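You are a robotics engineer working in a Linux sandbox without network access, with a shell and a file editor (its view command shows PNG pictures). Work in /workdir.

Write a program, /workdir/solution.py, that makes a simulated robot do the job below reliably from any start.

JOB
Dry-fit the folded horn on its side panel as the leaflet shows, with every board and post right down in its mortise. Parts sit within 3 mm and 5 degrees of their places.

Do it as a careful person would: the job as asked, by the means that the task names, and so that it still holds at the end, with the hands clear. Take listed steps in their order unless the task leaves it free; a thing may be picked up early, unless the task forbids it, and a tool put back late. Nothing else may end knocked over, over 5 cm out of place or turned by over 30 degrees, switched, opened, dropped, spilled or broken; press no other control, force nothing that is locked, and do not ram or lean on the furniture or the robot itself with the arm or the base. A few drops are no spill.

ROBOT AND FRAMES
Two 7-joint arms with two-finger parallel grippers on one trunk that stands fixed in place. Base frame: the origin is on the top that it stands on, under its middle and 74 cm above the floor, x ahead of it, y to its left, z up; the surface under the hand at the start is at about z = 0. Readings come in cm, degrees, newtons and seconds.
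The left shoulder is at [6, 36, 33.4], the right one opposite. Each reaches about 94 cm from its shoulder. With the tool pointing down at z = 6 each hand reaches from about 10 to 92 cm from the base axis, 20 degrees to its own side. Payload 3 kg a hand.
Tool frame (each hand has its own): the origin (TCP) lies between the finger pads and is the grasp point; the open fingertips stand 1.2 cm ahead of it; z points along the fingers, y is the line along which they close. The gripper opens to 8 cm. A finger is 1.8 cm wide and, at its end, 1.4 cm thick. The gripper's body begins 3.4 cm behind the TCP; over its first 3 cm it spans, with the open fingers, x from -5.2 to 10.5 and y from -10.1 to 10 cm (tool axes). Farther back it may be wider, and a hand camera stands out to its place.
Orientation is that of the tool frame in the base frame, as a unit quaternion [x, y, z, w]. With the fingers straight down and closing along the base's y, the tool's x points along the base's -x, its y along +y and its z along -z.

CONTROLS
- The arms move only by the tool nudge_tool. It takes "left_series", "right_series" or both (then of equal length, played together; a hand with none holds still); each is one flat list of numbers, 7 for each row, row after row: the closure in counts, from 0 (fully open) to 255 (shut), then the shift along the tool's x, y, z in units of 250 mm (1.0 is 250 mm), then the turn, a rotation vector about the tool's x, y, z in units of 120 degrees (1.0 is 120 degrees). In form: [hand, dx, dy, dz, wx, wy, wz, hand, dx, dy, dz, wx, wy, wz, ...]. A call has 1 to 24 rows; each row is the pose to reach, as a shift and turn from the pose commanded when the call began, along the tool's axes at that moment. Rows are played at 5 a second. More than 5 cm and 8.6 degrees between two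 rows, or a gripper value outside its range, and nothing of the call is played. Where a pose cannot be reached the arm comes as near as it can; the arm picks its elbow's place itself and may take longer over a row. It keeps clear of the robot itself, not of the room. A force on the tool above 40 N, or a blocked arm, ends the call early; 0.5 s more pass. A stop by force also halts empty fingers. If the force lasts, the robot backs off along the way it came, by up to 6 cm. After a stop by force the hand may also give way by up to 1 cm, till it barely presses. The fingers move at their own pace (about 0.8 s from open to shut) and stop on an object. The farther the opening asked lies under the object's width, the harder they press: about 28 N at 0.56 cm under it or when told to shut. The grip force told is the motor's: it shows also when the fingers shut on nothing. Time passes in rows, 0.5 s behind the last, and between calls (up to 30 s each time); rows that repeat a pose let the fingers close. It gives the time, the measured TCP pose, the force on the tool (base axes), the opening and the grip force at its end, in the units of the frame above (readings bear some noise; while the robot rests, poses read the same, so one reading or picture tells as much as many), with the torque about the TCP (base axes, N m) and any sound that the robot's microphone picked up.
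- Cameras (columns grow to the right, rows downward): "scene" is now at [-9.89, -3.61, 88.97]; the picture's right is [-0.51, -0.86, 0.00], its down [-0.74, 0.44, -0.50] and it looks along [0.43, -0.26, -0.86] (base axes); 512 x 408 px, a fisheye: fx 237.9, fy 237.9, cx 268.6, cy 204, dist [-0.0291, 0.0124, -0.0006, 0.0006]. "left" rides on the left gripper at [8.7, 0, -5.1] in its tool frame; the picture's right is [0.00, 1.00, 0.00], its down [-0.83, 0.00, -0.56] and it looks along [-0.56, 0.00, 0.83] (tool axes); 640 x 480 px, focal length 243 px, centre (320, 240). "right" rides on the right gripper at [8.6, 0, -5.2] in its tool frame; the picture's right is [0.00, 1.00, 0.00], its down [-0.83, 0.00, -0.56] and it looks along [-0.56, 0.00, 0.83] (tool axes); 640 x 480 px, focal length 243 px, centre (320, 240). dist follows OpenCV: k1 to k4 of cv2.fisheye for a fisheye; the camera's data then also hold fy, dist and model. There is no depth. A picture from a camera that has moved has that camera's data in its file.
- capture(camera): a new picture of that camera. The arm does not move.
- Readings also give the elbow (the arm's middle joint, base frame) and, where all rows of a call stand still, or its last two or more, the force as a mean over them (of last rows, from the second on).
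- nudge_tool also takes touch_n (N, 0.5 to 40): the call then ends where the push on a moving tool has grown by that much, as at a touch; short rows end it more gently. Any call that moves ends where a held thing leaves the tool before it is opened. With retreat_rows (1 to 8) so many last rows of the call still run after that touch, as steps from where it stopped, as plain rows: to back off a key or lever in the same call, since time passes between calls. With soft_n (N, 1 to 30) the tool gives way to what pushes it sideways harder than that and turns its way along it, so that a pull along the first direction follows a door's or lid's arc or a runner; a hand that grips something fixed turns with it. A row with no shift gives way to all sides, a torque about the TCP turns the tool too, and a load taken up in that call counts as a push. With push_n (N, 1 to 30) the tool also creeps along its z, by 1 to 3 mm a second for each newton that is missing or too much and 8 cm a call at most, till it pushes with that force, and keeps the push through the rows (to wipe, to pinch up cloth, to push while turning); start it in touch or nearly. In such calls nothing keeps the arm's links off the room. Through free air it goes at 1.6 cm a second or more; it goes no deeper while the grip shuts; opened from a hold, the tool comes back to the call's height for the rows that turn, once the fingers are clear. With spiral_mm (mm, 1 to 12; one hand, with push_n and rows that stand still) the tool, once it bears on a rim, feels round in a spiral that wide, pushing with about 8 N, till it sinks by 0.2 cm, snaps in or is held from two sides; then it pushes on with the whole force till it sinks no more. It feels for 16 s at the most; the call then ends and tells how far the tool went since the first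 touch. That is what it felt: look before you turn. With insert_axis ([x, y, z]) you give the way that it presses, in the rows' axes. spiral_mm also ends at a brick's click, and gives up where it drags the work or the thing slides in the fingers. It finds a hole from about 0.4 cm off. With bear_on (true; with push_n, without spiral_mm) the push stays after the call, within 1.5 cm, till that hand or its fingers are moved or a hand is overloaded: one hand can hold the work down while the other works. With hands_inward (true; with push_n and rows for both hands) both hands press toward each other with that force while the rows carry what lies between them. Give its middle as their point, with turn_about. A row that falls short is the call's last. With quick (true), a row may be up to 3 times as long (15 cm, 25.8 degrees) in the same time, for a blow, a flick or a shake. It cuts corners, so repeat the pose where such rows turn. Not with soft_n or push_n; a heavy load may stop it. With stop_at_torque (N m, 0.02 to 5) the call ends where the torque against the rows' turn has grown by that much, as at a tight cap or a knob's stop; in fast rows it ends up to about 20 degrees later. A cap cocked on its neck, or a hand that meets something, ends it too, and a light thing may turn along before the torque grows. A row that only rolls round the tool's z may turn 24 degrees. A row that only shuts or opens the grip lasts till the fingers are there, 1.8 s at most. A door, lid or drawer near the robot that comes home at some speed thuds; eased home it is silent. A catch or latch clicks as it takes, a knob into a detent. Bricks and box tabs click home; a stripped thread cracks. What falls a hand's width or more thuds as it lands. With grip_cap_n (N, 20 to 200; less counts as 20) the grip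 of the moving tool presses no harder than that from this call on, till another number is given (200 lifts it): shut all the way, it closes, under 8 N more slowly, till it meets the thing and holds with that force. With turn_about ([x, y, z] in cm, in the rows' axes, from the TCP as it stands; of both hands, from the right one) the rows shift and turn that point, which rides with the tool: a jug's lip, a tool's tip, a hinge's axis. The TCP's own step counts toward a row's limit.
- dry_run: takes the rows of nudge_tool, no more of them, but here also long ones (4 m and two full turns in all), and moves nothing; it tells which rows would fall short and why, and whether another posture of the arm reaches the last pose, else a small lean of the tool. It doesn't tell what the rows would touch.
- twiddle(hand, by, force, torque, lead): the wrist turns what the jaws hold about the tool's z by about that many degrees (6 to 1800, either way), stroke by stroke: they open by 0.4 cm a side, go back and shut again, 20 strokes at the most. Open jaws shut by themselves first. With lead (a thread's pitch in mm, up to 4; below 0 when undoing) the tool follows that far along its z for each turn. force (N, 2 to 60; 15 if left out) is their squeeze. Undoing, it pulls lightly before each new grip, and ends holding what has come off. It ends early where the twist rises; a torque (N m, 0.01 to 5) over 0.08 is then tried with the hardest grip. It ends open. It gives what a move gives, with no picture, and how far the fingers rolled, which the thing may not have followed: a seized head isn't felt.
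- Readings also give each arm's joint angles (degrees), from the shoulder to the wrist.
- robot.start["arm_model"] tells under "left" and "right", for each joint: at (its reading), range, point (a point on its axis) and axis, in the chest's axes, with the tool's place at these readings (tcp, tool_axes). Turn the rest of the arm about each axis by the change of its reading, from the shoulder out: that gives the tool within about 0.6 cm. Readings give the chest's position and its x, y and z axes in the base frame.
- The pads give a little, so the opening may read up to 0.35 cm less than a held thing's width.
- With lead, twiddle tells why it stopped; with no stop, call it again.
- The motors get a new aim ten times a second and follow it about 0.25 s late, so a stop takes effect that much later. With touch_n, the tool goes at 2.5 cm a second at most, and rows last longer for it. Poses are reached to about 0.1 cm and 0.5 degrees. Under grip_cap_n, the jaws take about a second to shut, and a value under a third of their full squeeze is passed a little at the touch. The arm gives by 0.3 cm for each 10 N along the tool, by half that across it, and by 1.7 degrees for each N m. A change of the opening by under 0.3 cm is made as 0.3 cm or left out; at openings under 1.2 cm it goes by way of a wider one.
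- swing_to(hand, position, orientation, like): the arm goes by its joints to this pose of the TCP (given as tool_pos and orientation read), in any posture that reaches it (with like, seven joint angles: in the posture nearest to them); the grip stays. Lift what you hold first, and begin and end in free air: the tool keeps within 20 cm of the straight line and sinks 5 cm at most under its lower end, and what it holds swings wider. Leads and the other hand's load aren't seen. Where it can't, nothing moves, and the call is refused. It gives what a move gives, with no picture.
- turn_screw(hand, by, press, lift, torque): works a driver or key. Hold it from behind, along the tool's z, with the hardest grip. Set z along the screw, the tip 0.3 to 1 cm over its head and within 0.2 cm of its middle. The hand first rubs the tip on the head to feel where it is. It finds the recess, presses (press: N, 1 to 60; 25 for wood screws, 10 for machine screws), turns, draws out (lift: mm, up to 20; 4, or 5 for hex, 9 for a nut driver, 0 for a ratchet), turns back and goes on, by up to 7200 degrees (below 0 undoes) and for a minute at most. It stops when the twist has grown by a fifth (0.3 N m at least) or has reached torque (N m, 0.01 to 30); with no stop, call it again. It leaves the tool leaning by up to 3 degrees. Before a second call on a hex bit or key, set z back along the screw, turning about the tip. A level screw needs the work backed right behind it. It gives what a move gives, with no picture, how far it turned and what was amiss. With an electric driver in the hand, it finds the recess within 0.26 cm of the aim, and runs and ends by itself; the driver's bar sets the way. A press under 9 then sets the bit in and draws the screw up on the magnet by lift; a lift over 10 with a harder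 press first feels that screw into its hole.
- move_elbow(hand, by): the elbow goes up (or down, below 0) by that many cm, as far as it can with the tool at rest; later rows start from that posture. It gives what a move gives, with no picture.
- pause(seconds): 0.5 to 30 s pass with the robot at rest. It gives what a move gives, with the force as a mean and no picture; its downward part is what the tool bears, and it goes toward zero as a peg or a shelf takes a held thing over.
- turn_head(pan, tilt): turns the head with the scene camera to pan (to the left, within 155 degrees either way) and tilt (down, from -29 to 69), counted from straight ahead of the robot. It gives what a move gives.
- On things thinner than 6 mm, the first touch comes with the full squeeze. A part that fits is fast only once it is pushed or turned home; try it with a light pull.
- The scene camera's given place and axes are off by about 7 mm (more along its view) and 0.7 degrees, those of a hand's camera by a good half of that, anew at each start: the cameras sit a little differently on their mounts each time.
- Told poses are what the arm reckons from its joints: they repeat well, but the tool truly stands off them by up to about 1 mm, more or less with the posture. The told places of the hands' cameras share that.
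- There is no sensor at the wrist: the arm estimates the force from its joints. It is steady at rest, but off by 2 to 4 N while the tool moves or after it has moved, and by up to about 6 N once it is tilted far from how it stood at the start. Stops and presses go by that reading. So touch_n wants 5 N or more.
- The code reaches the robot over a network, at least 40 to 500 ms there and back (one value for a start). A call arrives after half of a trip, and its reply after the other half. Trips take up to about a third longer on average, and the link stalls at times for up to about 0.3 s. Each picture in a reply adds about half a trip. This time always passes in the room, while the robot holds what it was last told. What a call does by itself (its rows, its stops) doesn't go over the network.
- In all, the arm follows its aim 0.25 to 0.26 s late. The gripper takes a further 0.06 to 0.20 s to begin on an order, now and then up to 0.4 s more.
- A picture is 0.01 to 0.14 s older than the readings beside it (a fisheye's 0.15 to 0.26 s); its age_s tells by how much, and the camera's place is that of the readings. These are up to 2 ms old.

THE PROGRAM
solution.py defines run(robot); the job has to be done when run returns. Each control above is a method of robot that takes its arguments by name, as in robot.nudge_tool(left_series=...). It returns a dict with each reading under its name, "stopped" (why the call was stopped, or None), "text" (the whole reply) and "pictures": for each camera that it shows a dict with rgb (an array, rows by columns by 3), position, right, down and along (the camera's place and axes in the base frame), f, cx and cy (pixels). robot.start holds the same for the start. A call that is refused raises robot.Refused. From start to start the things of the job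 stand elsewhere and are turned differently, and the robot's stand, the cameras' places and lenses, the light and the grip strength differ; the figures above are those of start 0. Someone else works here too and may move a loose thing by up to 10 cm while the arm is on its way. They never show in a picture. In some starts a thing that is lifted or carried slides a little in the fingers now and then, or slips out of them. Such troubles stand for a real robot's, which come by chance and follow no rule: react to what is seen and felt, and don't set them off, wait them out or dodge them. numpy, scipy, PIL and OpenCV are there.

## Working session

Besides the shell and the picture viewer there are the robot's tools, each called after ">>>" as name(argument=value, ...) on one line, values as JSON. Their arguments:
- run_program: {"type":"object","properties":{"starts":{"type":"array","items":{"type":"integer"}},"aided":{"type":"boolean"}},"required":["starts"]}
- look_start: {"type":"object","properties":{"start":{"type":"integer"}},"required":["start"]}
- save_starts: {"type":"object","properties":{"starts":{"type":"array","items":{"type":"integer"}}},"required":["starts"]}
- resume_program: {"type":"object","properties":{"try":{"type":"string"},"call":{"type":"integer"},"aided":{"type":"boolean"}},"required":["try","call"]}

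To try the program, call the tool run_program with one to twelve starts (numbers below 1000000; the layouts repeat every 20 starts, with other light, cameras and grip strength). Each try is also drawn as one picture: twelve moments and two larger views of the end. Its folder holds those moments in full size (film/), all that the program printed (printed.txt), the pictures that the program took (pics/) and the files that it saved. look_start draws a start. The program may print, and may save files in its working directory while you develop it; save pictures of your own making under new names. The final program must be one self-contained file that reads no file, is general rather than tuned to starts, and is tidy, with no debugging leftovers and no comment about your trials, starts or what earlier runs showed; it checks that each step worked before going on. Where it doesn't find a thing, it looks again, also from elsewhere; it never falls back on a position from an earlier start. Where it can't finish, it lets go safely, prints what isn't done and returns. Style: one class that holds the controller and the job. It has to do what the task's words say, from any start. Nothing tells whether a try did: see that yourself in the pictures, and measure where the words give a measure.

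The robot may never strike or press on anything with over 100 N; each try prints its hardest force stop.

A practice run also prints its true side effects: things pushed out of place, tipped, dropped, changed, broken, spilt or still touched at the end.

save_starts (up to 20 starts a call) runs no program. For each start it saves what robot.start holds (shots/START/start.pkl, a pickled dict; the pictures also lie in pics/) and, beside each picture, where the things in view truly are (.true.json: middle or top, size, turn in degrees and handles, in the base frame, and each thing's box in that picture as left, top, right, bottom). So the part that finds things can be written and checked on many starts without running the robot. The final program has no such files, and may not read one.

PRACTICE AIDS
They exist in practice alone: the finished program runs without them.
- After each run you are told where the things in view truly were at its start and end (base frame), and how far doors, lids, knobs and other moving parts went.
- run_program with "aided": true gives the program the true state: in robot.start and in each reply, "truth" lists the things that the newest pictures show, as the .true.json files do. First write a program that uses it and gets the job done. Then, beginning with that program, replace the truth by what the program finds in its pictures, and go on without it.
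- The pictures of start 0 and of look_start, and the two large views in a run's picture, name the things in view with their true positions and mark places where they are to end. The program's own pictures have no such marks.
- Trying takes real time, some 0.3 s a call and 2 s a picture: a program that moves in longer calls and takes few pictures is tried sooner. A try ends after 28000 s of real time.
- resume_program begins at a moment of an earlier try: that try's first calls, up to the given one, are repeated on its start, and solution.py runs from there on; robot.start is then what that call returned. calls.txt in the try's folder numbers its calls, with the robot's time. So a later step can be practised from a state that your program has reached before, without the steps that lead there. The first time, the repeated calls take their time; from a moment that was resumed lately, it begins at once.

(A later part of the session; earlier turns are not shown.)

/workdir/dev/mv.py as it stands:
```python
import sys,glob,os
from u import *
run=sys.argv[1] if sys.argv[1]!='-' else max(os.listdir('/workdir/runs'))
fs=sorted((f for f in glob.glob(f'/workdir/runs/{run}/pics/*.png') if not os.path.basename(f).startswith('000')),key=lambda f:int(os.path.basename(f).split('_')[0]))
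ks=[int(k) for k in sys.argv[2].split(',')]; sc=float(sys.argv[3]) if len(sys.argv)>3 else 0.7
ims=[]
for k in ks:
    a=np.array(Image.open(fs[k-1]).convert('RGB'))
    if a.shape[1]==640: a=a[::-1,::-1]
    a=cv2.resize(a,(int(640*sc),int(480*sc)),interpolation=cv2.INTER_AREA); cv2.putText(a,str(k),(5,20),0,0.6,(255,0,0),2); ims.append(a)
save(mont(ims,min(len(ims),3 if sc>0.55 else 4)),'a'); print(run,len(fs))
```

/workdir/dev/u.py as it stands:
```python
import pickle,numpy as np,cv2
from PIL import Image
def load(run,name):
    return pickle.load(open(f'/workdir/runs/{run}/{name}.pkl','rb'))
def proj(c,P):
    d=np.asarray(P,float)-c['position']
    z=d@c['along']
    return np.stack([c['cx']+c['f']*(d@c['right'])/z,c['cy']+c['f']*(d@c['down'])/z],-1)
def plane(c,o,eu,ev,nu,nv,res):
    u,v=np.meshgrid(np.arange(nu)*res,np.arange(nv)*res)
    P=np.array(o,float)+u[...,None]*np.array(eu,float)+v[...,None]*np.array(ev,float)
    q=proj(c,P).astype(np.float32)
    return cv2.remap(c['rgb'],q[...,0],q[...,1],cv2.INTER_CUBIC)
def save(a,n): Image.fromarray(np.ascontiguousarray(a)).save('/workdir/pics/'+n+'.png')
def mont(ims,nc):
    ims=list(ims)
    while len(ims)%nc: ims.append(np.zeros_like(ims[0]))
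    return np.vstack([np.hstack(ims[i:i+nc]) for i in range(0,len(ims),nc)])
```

View /workdir/pics/s223.png

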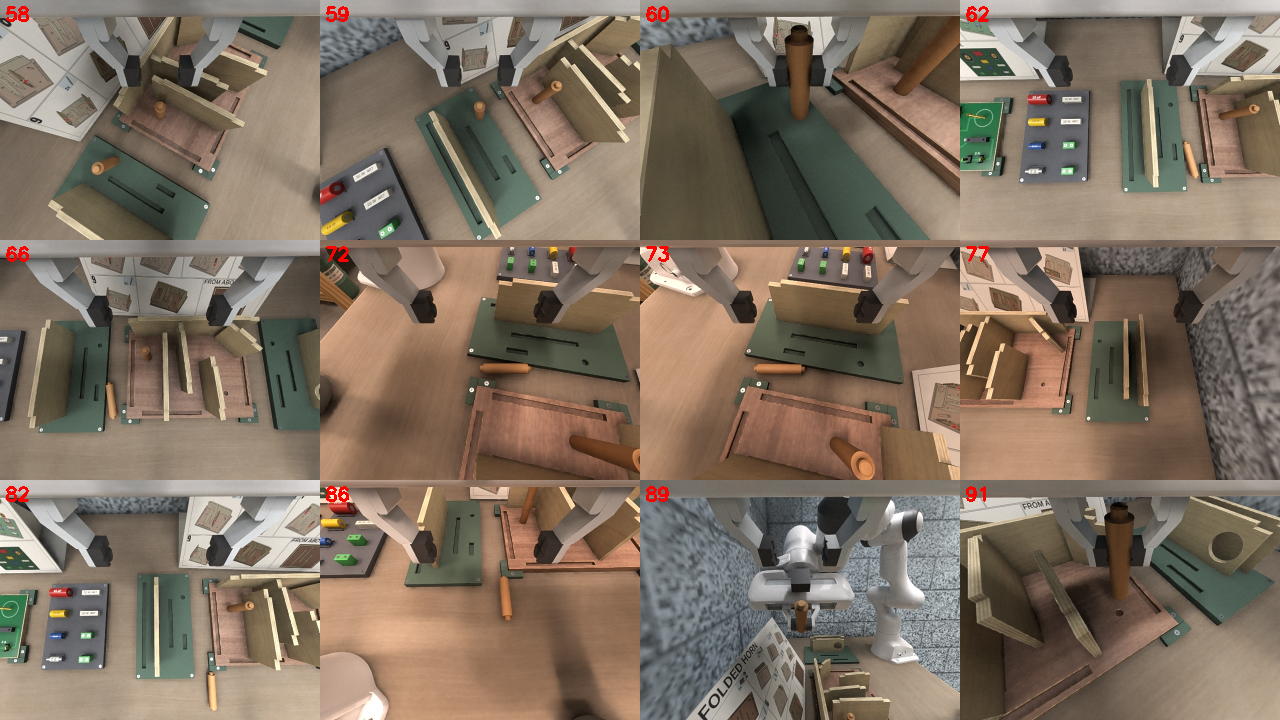

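View /workdir/pics/s226.png

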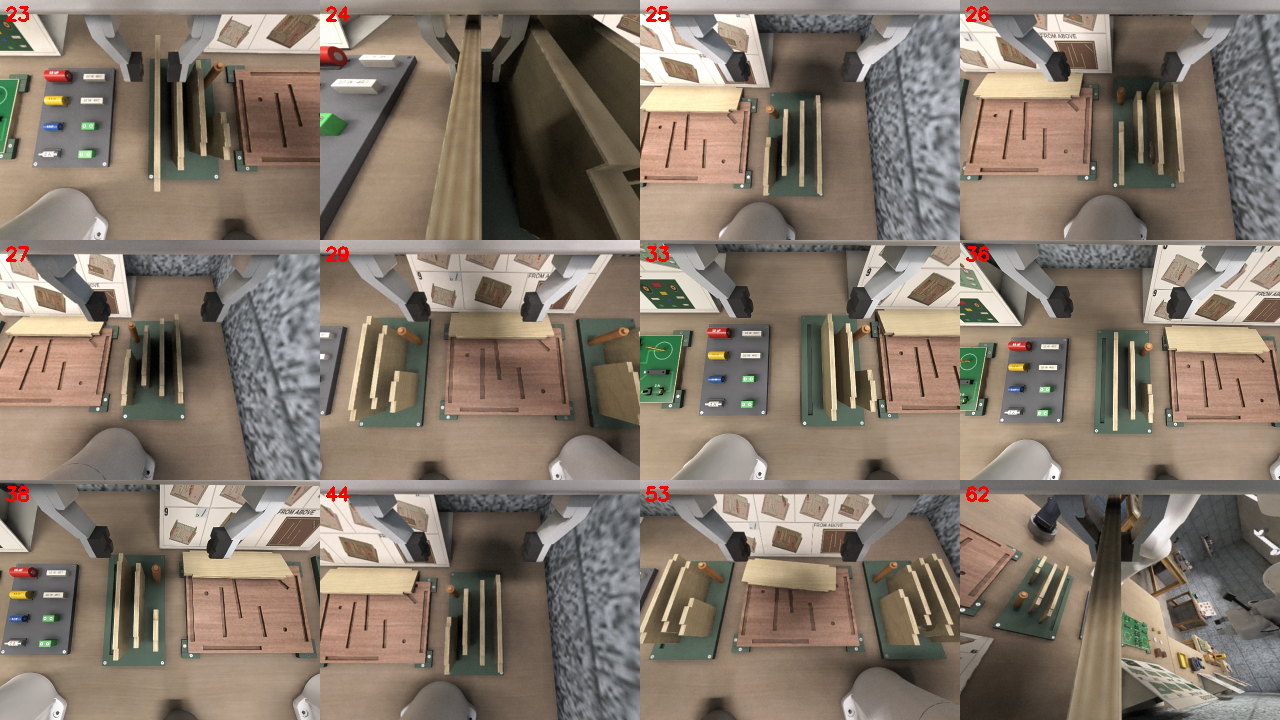

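```bash
cd /workdir/dev; python3 mv.py 061_start220 82,83,84,85,86,89,92,96,99,100,101,104 0.5; cp ../pics/a.png ../pics/s220.png; for s in 221 222 224 225 227 228 229; do echo -n "$s: "; grep capture ../runs/061_start$s/calls.txt | awk 'BEGIN{p=0}{ if ($1-p>9) printf "gap at pic %d (call %d, +%d) ", NR, $1, $1-p; p=$1}'; echo; done
```

```text
061_start220 115
221: 
222: 
224: 
225: 
227: 
228: 
229: 
```

View /workdir/pics/s220.png

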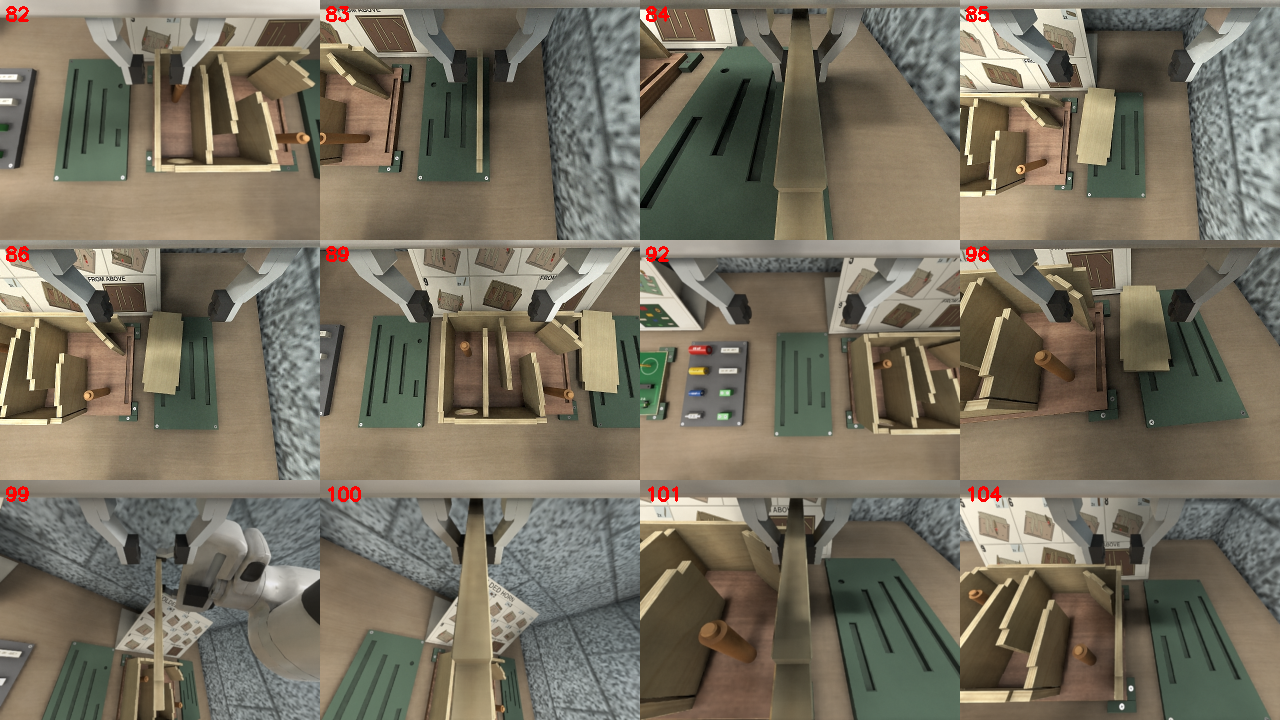

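>>> run_program(starts=[230,231,232,233,234,235,236,237,238,239])

```text
start 230: the program ran to its end; ended at 579 s after 340 calls; force stops 0; side effects: none; picture: runs/062_start230/film.png
truly, at the start (base frame, cm): spine board middle [39.0, 21.4, 5.0], turned 0.0 degrees; long divider middle [39.0, 14.2, 5.0], turned 0.0 degrees; medium divider middle [39.0, -38.2, 5.0], turned 0.0 degrees; short divider middle [34.0, -34.6, 5.0], turned 0.0 degrees; deflector board middle [34.0, 10.6, 5.0], turned 0.0 degrees; baffle board middle [39.0, -41.8, 5.0], turned 0.0 degrees; end board middle [39.0, 17.8, 5.0], turned 0.0 degrees; end board middle [39.0, -45.4, 5.0], turned 0.0 degrees; beech brace post middle [46.0, 10.6, 5.0], turned 90.0 degrees; beech brace post middle [46.0, -34.6, 5.0], turned 90.0 degrees; leaflet middle [64.0, -9.6, 13.3], turned -92.0 degrees; mortised side panel middle [39.0, -12.0, 0.8], turned -90.0 degrees; ceramic resistor middle [47.5, 36.0, 1.5], turned -90.0 degrees; ceramic resistor middle [41.8, 36.0, 1.5], turned -90.0 degrees; red capacitor middle [47.6, 44.0, 2.5], turned -90.0 degrees; yellow capacitor middle [41.8, 44.0, 2.2], turned -90.0 degrees
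truly, at the end (base frame, cm): spine board middle [48.9, -12.1, 5.3], turned 90.0 degrees; long divider middle [38.0, -6.1, 5.3], turned 0.0 degrees; medium divider middle [41.3, -9.9, 5.3], turned 5.0 degrees; short divider middle [35.5, -15.6, 5.3], turned 5.0 degrees; deflector board middle [45.1, -22.1, 5.3], turned 45.0 degrees; baffle board middle [29.2, -7.7, 5.3], turned -90.0 degrees; end board middle [39.0, -25.9, 5.3], turned 0.0 degrees; end board middle [39.0, 1.9, 5.3], turned 0.0 degrees; beech brace post middle [42.6, -2.1, 5.3], turned 90.0 degrees; beech brace post middle [33.5, -21.0, 5.3], turned 90.0 degrees; crossover board middle [39.0, 67.0, 2.7], turned -90.0 degrees; leaflet middle [63.8, 67.0, 13.3], turned -90.0 degrees; blue capacitor middle [36.0, 44.0, 2.0], turned -90.0 degrees; yellow capacitor middle [41.8, 44.0, 2.2], turned -90.0 degrees; cartridge fuse middle [30.3, 44.0, 1.8], turned -90.0 degrees; red capacitor middle [47.6, 44.0, 2.5], turned -90.0 degrees
All boards and posts are down in their mortises.

start 231: the program ran to its end; ended at 595 s after 370 calls; force stops 0; side effects: none; picture: runs/062_start231/film.png
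truly, at the start (base frame, cm): spine board middle [29.0, 26.4, 5.0], turned 0.0 degrees; long divider middle [29.0, 19.2, 5.0], turned 0.0 degrees; medium divider middle [29.0, -33.2, 5.0], turned 0.0 degrees; short divider middle [24.0, -29.6, 5.0], turned 0.0 degrees; deflector board middle [24.0, 15.6, 5.0], turned 0.0 degrees; baffle board middle [29.0, -36.8, 5.0], turned 0.0 degrees; end board middle [29.0, 22.8, 5.0], turned 0.0 degrees; end board middle [29.0, -40.4, 5.0], turned 0.0 degrees; beech brace post middle [36.0, 15.6, 5.0], turned 90.0 degrees; beech brace post middle [36.0, -29.6, 5.0], turned 90.0 degrees; leaflet middle [54.4, -15.7, 13.3], turned -89.0 degrees; ceramic resistor middle [37.5, 41.0, 1.5], turned -90.0 degrees; red capacitor middle [37.6, 49.0, 2.5], turned -90.0 degrees; ceramic resistor middle [31.8, 41.0, 1.5], turned -90.0 degrees; yellow capacitor middle [31.8, 49.0, 2.2], turned -90.0 degrees; leaflet middle [53.8, 72.0, 13.3], turned -90.0 degrees
truly, at the end (base frame, cm): spine board middle [38.9, -6.9, 5.3], turned 90.0 degrees; long divider middle [27.9, -1.0, 5.3], turned 0.0 degrees; medium divider middle [31.3, -4.9, 5.3], turned 5.0 degrees; short divider middle [25.6, -10.6, 5.3], turned 5.0 degrees; deflector board middle [35.2, -17.1, 5.3], turned 44.0 degrees; baffle board middle [19.2, -2.7, 5.3], turned -90.0 degrees; end board middle [29.0, 6.9, 5.3], turned 0.0 degrees; end board middle [29.1, -20.8, 5.3], turned 0.0 degrees; beech brace post middle [23.5, -16.0, 5.3], turned 90.0 degrees; beech brace post middle [32.5, 2.9, 5.3], turned 89.0 degrees; leaflet middle [53.8, 72.0, 13.3], turned -90.0 degrees; red capacitor middle [37.6, 49.0, 2.5], turned -90.0 degrees; yellow capacitor middle [31.8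, 49.0, 2.2], turned -90.0 degrees; crossover board middle [29.0, 72.0, 2.7], turned -90.0 degrees; ceramic resistor middle [37.5, 41.0, 1.5], turned -90.0 degrees; ceramic resistor middle [31.8, 41.0, 1.5], turned -90.0 degrees
All boards and posts are down in their mortises.

start 232: the program ran to its end; ended at 595 s after 363 calls; force stops 0; side effects: none; picture: runs/062_start232/film.png
truly, at the start (base frame, cm): spine board middle [39.0, 11.4, 5.0], turned 0.0 degrees; long divider middle [39.0, 4.2, 5.0], turned 0.0 degrees; medium divider middle [39.0, -48.2, 5.0], turned 0.0 degrees; short divider middle [34.0, -44.6, 5.0], turned 0.0 degrees; deflector board middle [34.0, 0.6, 5.0], turned 0.0 degrees; baffle board middle [39.0, -51.8, 5.0], turned 0.0 degrees; end board middle [39.0, 7.8, 5.0], turned 0.0 degrees; end board middle [39.0, -55.4, 5.0], turned 0.0 degrees; beech brace post middle [46.0, 0.6, 5.0], turned 90.0 degrees; beech brace post middle [46.0, -44.6, 5.0], turned 90.0 degrees; leaflet middle [64.9, -19.4, 13.3], turned -90.0 degrees; mortised side panel middle [39.0, -22.0, 0.8], turned -90.0 degrees; ceramic resistor middle [47.5, 26.0, 1.5], turned -90.0 degrees; red capacitor middle [47.6, 34.0, 2.5], turned -90.0 degrees; yellow capacitor middle [41.9, 34.0, 2.2], turned -90.0 degrees
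truly, at the end (base frame, cm): spine board middle [48.9, -22.1, 5.3], turned 90.0 degrees; long divider middle [37.9, -16.1, 5.3], turned 0.0 degrees; medium divider middle [41.3, -19.9, 5.3], turned 5.0 degrees; short divider middle [35.5, -25.6, 5.3], turned 5.0 degrees; deflector board middle [45.1, -32.1, 5.3], turned 45.0 degrees; baffle board middle [29.2, -17.7, 5.3], turned -90.0 degrees; end board middle [39.0, -8.2, 5.3], turned 0.0 degrees; end board middle [39.0, -35.9, 5.3], turned 0.0 degrees; beech brace post middle [33.5, -31.0, 5.3], turned 90.0 degrees; beech brace post middle [42.5, -12.1, 5.3], turned 90.0 degrees; crossover board middle [39.0, 57.0, 2.7], turned -90.0 degrees; leaflet middle [63.9, 57.0, 13.3], turned -90.0 degrees; large copper coil middle [47.0, 79.0, 1.3], turned 90.0 degrees
All boards and posts are down in their mortises.

start 233: the program ran to its end; ended at 651 s after 378 calls; force stops 0; side effects: none; picture: runs/062_start233/film.png
truly, at the start (base frame, cm): spine board middle [34.0, 16.4, 5.0], turned 0.0 degrees; long divider middle [34.0, 9.2, 5.0], turned 0.0 degrees; medium divider middle [34.0, -43.2, 5.0], turned 0.0 degrees; short divider middle [29.0, -39.6, 5.0], turned 0.0 degrees; deflector board middle [29.0, 5.6, 5.0], turned 0.0 degrees; baffle board middle [34.0, -46.8, 5.0], turned 0.0 degrees; end board middle [34.0, 12.8, 5.0], turned 0.0 degrees; end board middle [34.0, -50.4, 5.0], turned 0.0 degrees; beech brace post middle [41.0, 5.6, 5.0], turned 90.0 degrees; beech brace post middle [41.0, -39.6, 5.0], turned 90.0 degrees; leaflet middle [58.1, -19.0, 13.3], turned -91.0 degrees; mortised side panel middle [34.0, -17.0, 0.8], turned -90.0 degrees; ceramic resistor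 middle [42.5, 31.0, 1.5], turned -90.0 degrees; ceramic resistor middle [36.8, 31.0, 1.5], turned -90.0 degrees; red capacitor middle [42.6, 39.0, 2.5], turned -90.0 degrees; terminal plug middle [31.1, 31.0, 1.7], turned -90.0 degrees
truly, at the end (base frame, cm): spine board middle [43.9, -17.0, 5.3], turned 90.0 degrees; long divider middle [33.0, -11.0, 5.3], turned 0.0 degrees; medium divider middle [36.3, -14.9, 5.3], turned 5.0 degrees; short divider middle [30.5, -20.6, 5.3], turned 5.0 degrees; deflector board middle [40.1, -27.1, 5.3], turned 45.0 degrees; baffle board middle [24.2, -12.7, 5.3], turned -90.0 degrees; end board middle [34.0, -30.9, 5.3], turned 0.0 degrees; end board middle [34.0, -3.1, 5.3], turned 0.0 degrees; beech brace post middle [28.5, -26.0, 5.3], turned 92.0 degrees; beech brace post middle [37.5, -7.1, 5.3], turned 89.0 degrees; leaflet middle [58.9, 62.0, 13.3], turned -90.0 degrees; crossover board middle [34.0, 62.0, 2.7], turned -90.0 degrees; yellow capacitor middle [36.9, 39.0, 2.2], turned -90.0 degrees; red capacitor middle [42.6, 39.0, 2.5], turned -90.0 degrees; large copper coil middle [42.0, 84.0, 1.3], turned 90.0 degrees
All boards and posts are down in their mortises.

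start 234: the program ran to its end; ended at 625 s after 369 calls; force stops 0; side effects: none; picture: runs/062_start234/film.png
truly, at the start (base frame, cm): spine board middle [29.0, 26.4, 5.0], turned 0.0 degrees; long divider middle [29.0, 19.2, 5.0], turned 0.0 degrees; medium divider middle [29.0, -33.2, 5.0], turned 0.0 degrees; short divider middle [24.0, -29.6, 5.0], turned 0.0 degrees; deflector board middle [24.0, 15.6, 5.0], turned 0.0 degrees; baffle board middle [29.0, -36.8, 5.0], turned 0.0 degrees; end board middle [29.0, 22.8, 5.0], turned 0.0 degrees; end board middle [29.0, -40.4, 5.0], turned 0.0 degrees; beech brace post middle [36.0, 15.6, 5.0], turned 90.0 degrees; beech brace post middle [36.0, -29.6, 5.0], turned 90.0 degrees; leaflet middle [53.2, -8.8, 13.3], turned -87.0 degrees; red capacitor middle [37.6, 49.0, 2.5], turned -90.0 degrees; ceramic resistor middle [37.5, 41.0, 1.5], turned -90.0 degrees; yellow capacitor middle [31.9, 49.0, 2.2], turned -90.0 degrees; ceramic resistor middle [31.8, 41.0, 1.5], turned -90.0 degrees; leaflet middle [53.9, 72.0, 13.3], turned -90.0 degrees
truly, at the end (base frame, cm): spine board middle [38.9, -7.0, 5.3], turned 90.0 degrees; long divider middle [27.9, -1.1, 5.3], turned 0.0 degrees; medium divider middle [31.3, -4.9, 5.3], turned 5.0 degrees; short divider middle [25.5, -10.6, 5.3], turned 5.0 degrees; deflector board middle [35.2, -17.1, 5.3], turned 45.0 degrees; baffle board middle [19.1, -2.7, 5.3], turned -90.0 degrees; end board middle [29.0, 6.8, 5.3], turned 0.0 degrees; end board middle [29.1, -20.9, 5.3], turned 0.0 degrees; beech brace post middle [23.5, -16.0, 5.3], turned 92.0 degrees; beech brace post middle [32.5, 2.9, 5.3], turned 90.0 degrees; leaflet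 middle [53.9, 72.0, 13.3], turned -90.0 degrees; red capacitor middle [37.6, 49.0, 2.5], turned -90.0 degrees; yellow capacitor middle [31.9, 49.0, 2.2], turned -90.0 degrees; crossover board middle [29.0, 72.0, 2.7], turned -90.0 degrees; ceramic resistor middle [37.5, 41.0, 1.5], turned -90.0 degrees; ceramic resistor middle [31.8, 41.0, 1.5], turned -90.0 degrees
All boards and posts are down in their mortises.

start 235: the program ran to its end; ended at 683 s after 391 calls; force stops 0; side effects: none; picture: runs/062_start235/film.png
truly, at the start (base frame, cm): spine board middle [29.0, 11.4, 5.0], turned 0.0 degrees; long divider middle [29.0, 4.2, 5.0], turned 0.0 degrees; medium divider middle [29.0, -48.2, 5.0], turned 0.0 degrees; short divider middle [24.0, -44.6, 5.0], turned 0.0 degrees; deflector board middle [24.0, 0.6, 5.0], turned 0.0 degrees; baffle board middle [29.0, -51.8, 5.0], turned 0.0 degrees; end board middle [29.0, 7.8, 5.0], turned 0.0 degrees; end board middle [29.0, -55.4, 5.0], turned 0.0 degrees; beech brace post middle [36.0, 0.6, 5.0], turned 90.0 degrees; beech brace post middle [36.0, -44.6, 5.0], turned 90.0 degrees; leaflet middle [53.7, -24.9, 13.3], turned -89.0 degrees; ceramic resistor middle [37.5, 26.0, 1.5], turned -90.0 degrees; ceramic resistor middle [31.8, 26.0, 1.5], turned -90.0 degrees; red capacitor middle [37.6, 34.0, 2.5], turned -90.0 degrees; mortised side panel middle [29.0, -22.0, 0.8], turned -90.0 degrees; terminal plug middle [26.1, 26.0, 1.7], turned -90.0 degrees
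truly, at the end (base frame, cm): spine board middle [38.9, -22.0, 5.3], turned 90.0 degrees; long divider middle [28.0, -16.1, 5.3], turned 0.0 degrees; medium divider middle [31.3, -19.9, 5.3], turned 5.0 degrees; short divider middle [25.6, -25.6, 5.3], turned 5.0 degrees; deflector board middle [35.1, -32.1, 5.3], turned 45.0 degrees; baffle board middle [19.2, -17.7, 5.3], turned -90.0 degrees; end board middle [29.1, -35.9, 5.3], turned 0.0 degrees; end board middle [29.0, -8.1, 5.3], turned 0.0 degrees; beech brace post middle [23.5, -31.0, 5.3], turned 90.0 degrees; beech brace post middle [32.6, -12.1, 5.3], turned 88.0 degrees; leaflet middle [53.8, 57.0, 13.3], turned -90.0 degrees; crossover board middle [29.0, 57.0, 2.7], turned -90.0 degrees; large copper coil middle [37.0, 79.0, 1.3], turned 90.0 degrees
All boards and posts are down in their mortises.

start 236: the program ran to its end; ended at 530 s after 336 calls; force stops 0; side effects: none; picture: runs/062_start236/film.png
truly, at the start (base frame, cm): spine board middle [39.0, 16.4, 5.0], turned 0.0 degrees; long divider middle [39.0, 9.2, 5.0], turned 0.0 degrees; medium divider middle [39.0, -43.2, 5.0], turned 0.0 degrees; short divider middle [34.0, -39.6, 5.0], turned 0.0 degrees; deflector board middle [34.0, 5.6, 5.0], turned 0.0 degrees; baffle board middle [39.0, -46.8, 5.0], turned 0.0 degrees; end board middle [39.0, 12.8, 5.0], turned 0.0 degrees; end board middle [39.0, -50.4, 5.0], turned 0.0 degrees; beech brace post middle [46.0, 5.6, 5.0], turned 90.0 degrees; beech brace post middle [46.0, -39.6, 5.0], turned 90.0 degrees; leaflet middle [64.3, -21.1, 13.3], turned -90.0 degrees; ceramic resistor middle [47.5, 31.0, 1.5], turned -90.0 degrees; ceramic resistor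 middle [41.8, 31.0, 1.5], turned -90.0 degrees; red capacitor middle [47.6, 39.0, 2.5], turned -90.0 degrees; yellow capacitor middle [41.8, 39.0, 2.2], turned -90.0 degrees; mortised side panel middle [39.0, -17.0, 0.8], turned -90.0 degrees
truly, at the end (base frame, cm): spine board middle [48.9, -17.0, 5.3], turned 90.0 degrees; long divider middle [38.0, -11.0, 5.3], turned 0.0 degrees; medium divider middle [41.3, -14.9, 5.3], turned 5.0 degrees; short divider middle [35.5, -20.5, 5.3], turned 5.0 degrees; deflector board middle [45.1, -27.1, 5.3], turned 45.0 degrees; baffle board middle [29.2, -12.6, 5.3], turned -90.0 degrees; end board middle [39.0, -30.8, 5.3], turned 0.0 degrees; end board middle [39.1, -3.1, 5.3], turned 0.0 degrees; beech brace post middle [33.5, -26.0, 5.3], turned 90.0 degrees; beech brace post middle [42.6, -7.1, 5.3], turned 90.0 degrees; crossover board middle [39.0, 62.0, 2.7], turned -90.0 degrees; leaflet middle [63.8, 62.0, 13.3], turned -90.0 degrees; blue capacitor middle [36.0, 39.0, 2.0], turned -90.0 degrees; yellow capacitor middle [41.8, 39.0, 2.2], turned -90.0 degrees; cartridge fuse middle [30.3, 39.0, 1.8], turned -90.0 degrees
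All boards and posts are down in their mortises.

start 237: the program ran to its end; ended at 923 s after 499 calls; force stops 0; side effects: none; picture: runs/062_start237/film.png
truly, at the start (base frame, cm): spine board middle [29.0, 26.4, 5.0], turned 0.0 degrees; long divider middle [29.0, 19.2, 5.0], turned 0.0 degrees; medium divider middle [29.0, -33.2, 5.0], turned 0.0 degrees; short divider middle [24.0, -29.6, 5.0], turned 0.0 degrees; deflector board middle [24.0, 15.6, 5.0], turned 0.0 degrees; baffle board middle [29.0, -36.8, 5.0], turned 0.0 degrees; end board middle [29.0, 22.8, 5.0], turned 0.0 degrees; end board middle [29.0, -40.4, 5.0], turned 0.0 degrees; beech brace post middle [36.0, 15.6, 5.0], turned 90.0 degrees; beech brace post middle [36.0, -29.6, 5.0], turned 90.0 degrees; leaflet middle [54.7, -6.2, 13.3], turned -90.0 degrees; ceramic resistor middle [37.5, 41.0, 1.5], turned -90.0 degrees; red capacitor middle [37.6, 49.0, 2.5], turned -90.0 degrees; mortised side panel middle [29.0, -7.0, 0.8], turned -90.0 degrees; ceramic resistor middle [31.8, 41.0, 1.5], turned -90.0 degrees; yellow capacitor middle [31.9, 49.0, 2.2], turned -90.0 degrees
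truly, at the end (base frame, cm): spine board middle [38.9, -7.0, 5.3], turned 90.0 degrees; long divider middle [27.9, -1.0, 5.3], turned 0.0 degrees; medium divider middle [31.3, -4.9, 5.3], turned 5.0 degrees; short divider middle [25.5, -10.6, 5.3], turned 5.0 degrees; deflector board middle [35.1, -17.1, 5.3], turned 45.0 degrees; baffle board middle [19.2, -2.7, 5.3], turned -90.0 degrees; end board middle [29.1, 6.9, 5.3], turned 0.0 degrees; end board middle [29.0, -20.8, 5.3], turned 0.0 degrees; beech brace post middle [23.5, -16.0, 5.3], turned -108.0 degrees; beech brace post middle [32.5, 2.9, 5.3], turned 90.0 degrees; leaflet middle [53.9, 72.0, 13.3], turned -90.0 degrees; red capacitor middle [37.6, 49.0, 2.5], turned -90.0 degrees; crossover board middle [29.0, 72.0, 2.7], turned -90.0 degrees; ceramic resistor middle [37.5, 41.0, 1.5], turned -90.0 degrees; ceramic resistor middle [31.8, 41.0, 1.5], turned -90.0 degrees
All boards and posts are down in their mortises.

start 238: the program ran to its end; ended at 689 s after 372 calls; force stops 0; side effects: none; picture: runs/062_start238/film.png
truly, at the start (base frame, cm): spine board middle [34.0, 21.4, 5.0], turned 0.0 degrees; long divider middle [34.0, 14.2, 5.0], turned 0.0 degrees; medium divider middle [34.0, -38.2, 5.0], turned 0.0 degrees; short divider middle [29.0, -34.6, 5.0], turned 0.0 degrees; deflector board middle [29.0, 10.6, 5.0], turned 0.0 degrees; baffle board middle [34.0, -41.8, 5.0], turned 0.0 degrees; end board middle [34.0, 17.8, 5.0], turned 0.0 degrees; end board middle [34.0, -45.4, 5.0], turned 0.0 degrees; beech brace post middle [41.0, 10.6, 5.0], turned 90.0 degrees; beech brace post middle [41.0, -34.6, 5.0], turned 90.0 degrees; leaflet middle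 [58.8, -13.0, 13.3], turned -91.0 degrees; ceramic resistor middle [42.5, 36.0, 1.5], turned -90.0 degrees; red capacitor middle [42.6, 44.0, 2.5], turned -90.0 degrees; ceramic resistor middle [36.8, 36.0, 1.5], turned -90.0 degrees; mortised side panel middle [34.0, -12.0, 0.8], turned -90.0 degrees; yellow capacitor middle [36.8, 44.0, 2.2], turned -90.0 degrees
truly, at the end (base frame, cm): spine board middle [43.9, -12.0, 5.3], turned 90.0 degrees; long divider middle [32.9, -6.0, 5.3], turned 0.0 degrees; medium divider middle [36.3, -9.9, 5.3], turned 5.0 degrees; short divider middle [30.5, -15.6, 5.3], turned 5.0 degrees; deflector board middle [40.2, -22.1, 5.3], turned 45.0 degrees; baffle board middle [24.2, -7.7, 5.3], turned -90.0 degrees; end board middle [34.0, 1.8, 5.3], turned 0.0 degrees; end board middle [34.1, -25.8, 5.3], turned 0.0 degrees; beech brace post middle [28.5, -21.0, 5.3], turned 90.0 degrees; beech brace post middle [37.5, -2.1, 5.3], turned 89.0 degrees; leaflet middle [58.8, 67.0, 13.3], turned -90.0 degrees; crossover board middle [34.0, 67.0, 2.7], turned -90.0 degrees; yellow capacitor middle [36.8, 44.0, 2.2], turned -90.0 degrees; red capacitor middle [42.6, 44.0, 2.5], turned -90.0 degrees; blue capacitor middle [31.0, 44.0, 2.0], turned -90.0 degrees; cartridge fuse middle [25.3, 44.0, 1.8], turned -90.0 degrees
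All boards and posts are down in their mortises.

start 239: the program ran to its end; ended at 744 s after 385 calls; force stops 0; side effects: none; picture: runs/062_start239/film.png
truly, at the start (base frame, cm): spine board middle [29.0, 16.4, 5.0], turned 0.0 degrees; long divider middle [29.0, 9.2, 5.0], turned 0.0 degrees; medium divider middle [29.0, -43.2, 5.0], turned 0.0 degrees; short divider middle [24.0, -39.6, 5.0], turned 0.0 degrees; deflector board middle [24.0, 5.6, 5.0], turned 0.0 degrees; baffle board middle [29.0, -46.8, 5.0], turned 0.0 degrees; end board middle [29.0, 12.8, 5.0], turned 0.0 degrees; end board middle [29.0, -50.4, 5.0], turned 0.0 degrees; beech brace post middle [36.0, 5.6, 5.0], turned 90.0 degrees; beech brace post middle [36.0, -39.6, 5.0], turned 90.0 degrees; leaflet middle [53.8, -19.8, 13.3], turned -87.0 degrees; mortised side panel middle [29.0, -17.0, 0.8], turned -90.0 degrees; ceramic resistor middle [31.8, 31.0, 1.5], turned -90.0 degrees; red capacitor middle [37.6, 39.0, 2.5], turned -90.0 degrees
truly, at the end (base frame, cm): spine board middle [38.9, -17.0, 5.3], turned 90.0 degrees; long divider middle [27.9, -11.1, 5.3], turned 0.0 degrees; medium divider middle [31.3, -14.9, 5.3], turned 5.0 degrees; short divider middle [25.6, -20.6, 5.3], turned 5.0 degrees; deflector board middle [35.2, -27.1, 5.3], turned 45.0 degrees; baffle board middle [19.2, -12.7, 5.3], turned -90.0 degrees; end board middle [29.0, -30.9, 5.3], turned 0.0 degrees; end board middle [29.0, -3.2, 5.3], turned 0.0 degrees; beech brace post middle [23.5, -26.0, 5.3], turned 92.0 degrees; beech brace post middle [32.6, -7.1, 5.3], turned 89.0 degrees; leaflet middle [53.8, 62.0, 13.3], turned -90.0 degrees; crossover board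 middle [29.0, 62.0, 2.7], turned -90.0 degrees; red capacitor middle [37.6, 39.0, 2.5], turned -90.0 degrees; yellow capacitor middle [31.8, 39.0, 2.2], turned -90.0 degrees
All boards and posts are down in their mortises.
```

```bash
cd /workdir/dev; for s in 230 231 232 233 234 235 236 237 238 239; do echo -n "$s ($(grep -c capture ../runs/062_start$s/calls.txt) pics): "; grep capture ../runs/062_start$s/calls.txt | awk 'BEGIN{p=0}{ if ($1-p>9) printf "gap at pic %d (call %d, +%d) ", NR, $1, $1-p; p=$1}'; echo; done; grep capture ../runs/062_start237/calls.txt | awk '{printf "%d:%s ", NR, $1}'; echo; md5sum ../solution.py final_v9.py ../runs/062_start239/solution.py ../runs/061_start220/solution.py; python3 mv.py 062_start237 60,63,66,69,72,76,80,86,92,98,102,106 0.5
```

```text
230 (96 pics): 
231 (94 pics): gap at pic 78 (call 319, +11) 
232 (102 pics): 
233 (101 pics): 
234 (94 pics): gap at pic 78 (call 318, +11) 
235 (102 pics): 
236 (94 pics): 
237 (134 pics): gap at pic 35 (call 119, +10) gap at pic 75 (call 286, +19) gap at pic 89 (call 327, +11) gap at pic 90 (call 341, +14) gap at pic 118 (call 448, +11) 
238 (100 pics): 
239 (102 pics): 
1:4 2:8 3:10 4:13 5:15 6:19 7:27 8:29 9:31 10:33 11:35 12:37 13:40 14:42 15:44 16:47 17:49 18:51 19:53 20:58 21:60 22:62 23:65 24:71 25:74 26:76 27:80 28:86 29:88 30:94 31:97 32:99 33:103 34:109 35:119 36:125 37:128 38:130 39:134 40:140 41:144 42:150 43:153 44:155 45:159 46:165 47:172 48:178 49:183 50:185 51:189 52:195 53:202 54:208 55:211 56:213 57:217 58:223 59:225 60:231 61:236 62:238 63:240 64:242 65:244 66:246 67:248 68:250 69:255 70:257 71:259 72:263 73:265 74:267 75:286 76:288 77:290 78:292 79:294 80:296 81:298 82:300 83:305 84:307 85:309 86:312 87:314 88:316 89:327 90:341 91:346 92:348 93:352 94:358 95:360 96:362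 97:364 98:366 99:368 100:370 101:372 102:374 103:379 104:381 105:383 106:389 107:395 108:398 109:400 110:404 111:410 112:416 113:422 114:425 115:427 116:431 117:437 118:448 119:454 120:457 121:459 122:463 123:469 124:473 125:475 126:477 127:479 128:481 129:483 130:486 131:488 132:494 133:496 134:498 
86f8182602e33daa07778be8216a4efd  ../solution.py
86f8182602e33daa07778be8216a4efd  final_v9.py
86f8182602e33daa07778be8216a4efd  ../runs/062_start239/solution.py
86f8182602e33daa07778be8216a4efd  ../runs/061_start220/solution.py
062_start237 134
```

View /workdir/pics/a.png

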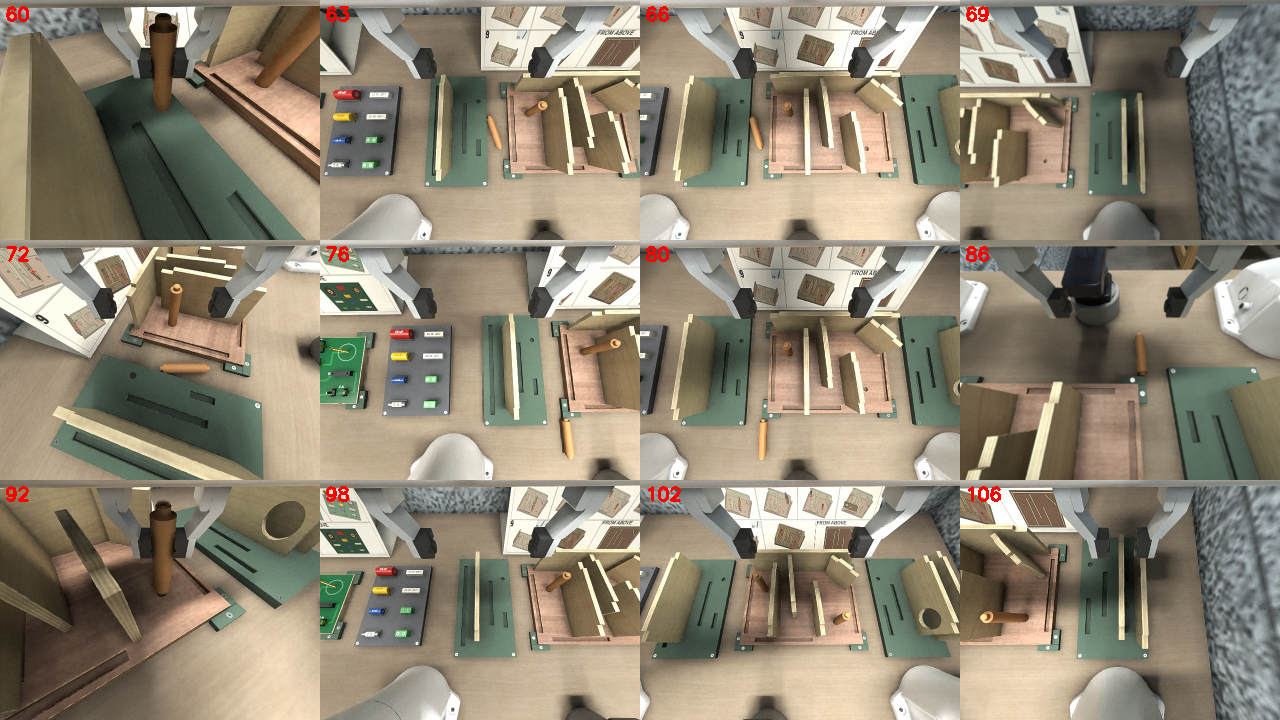

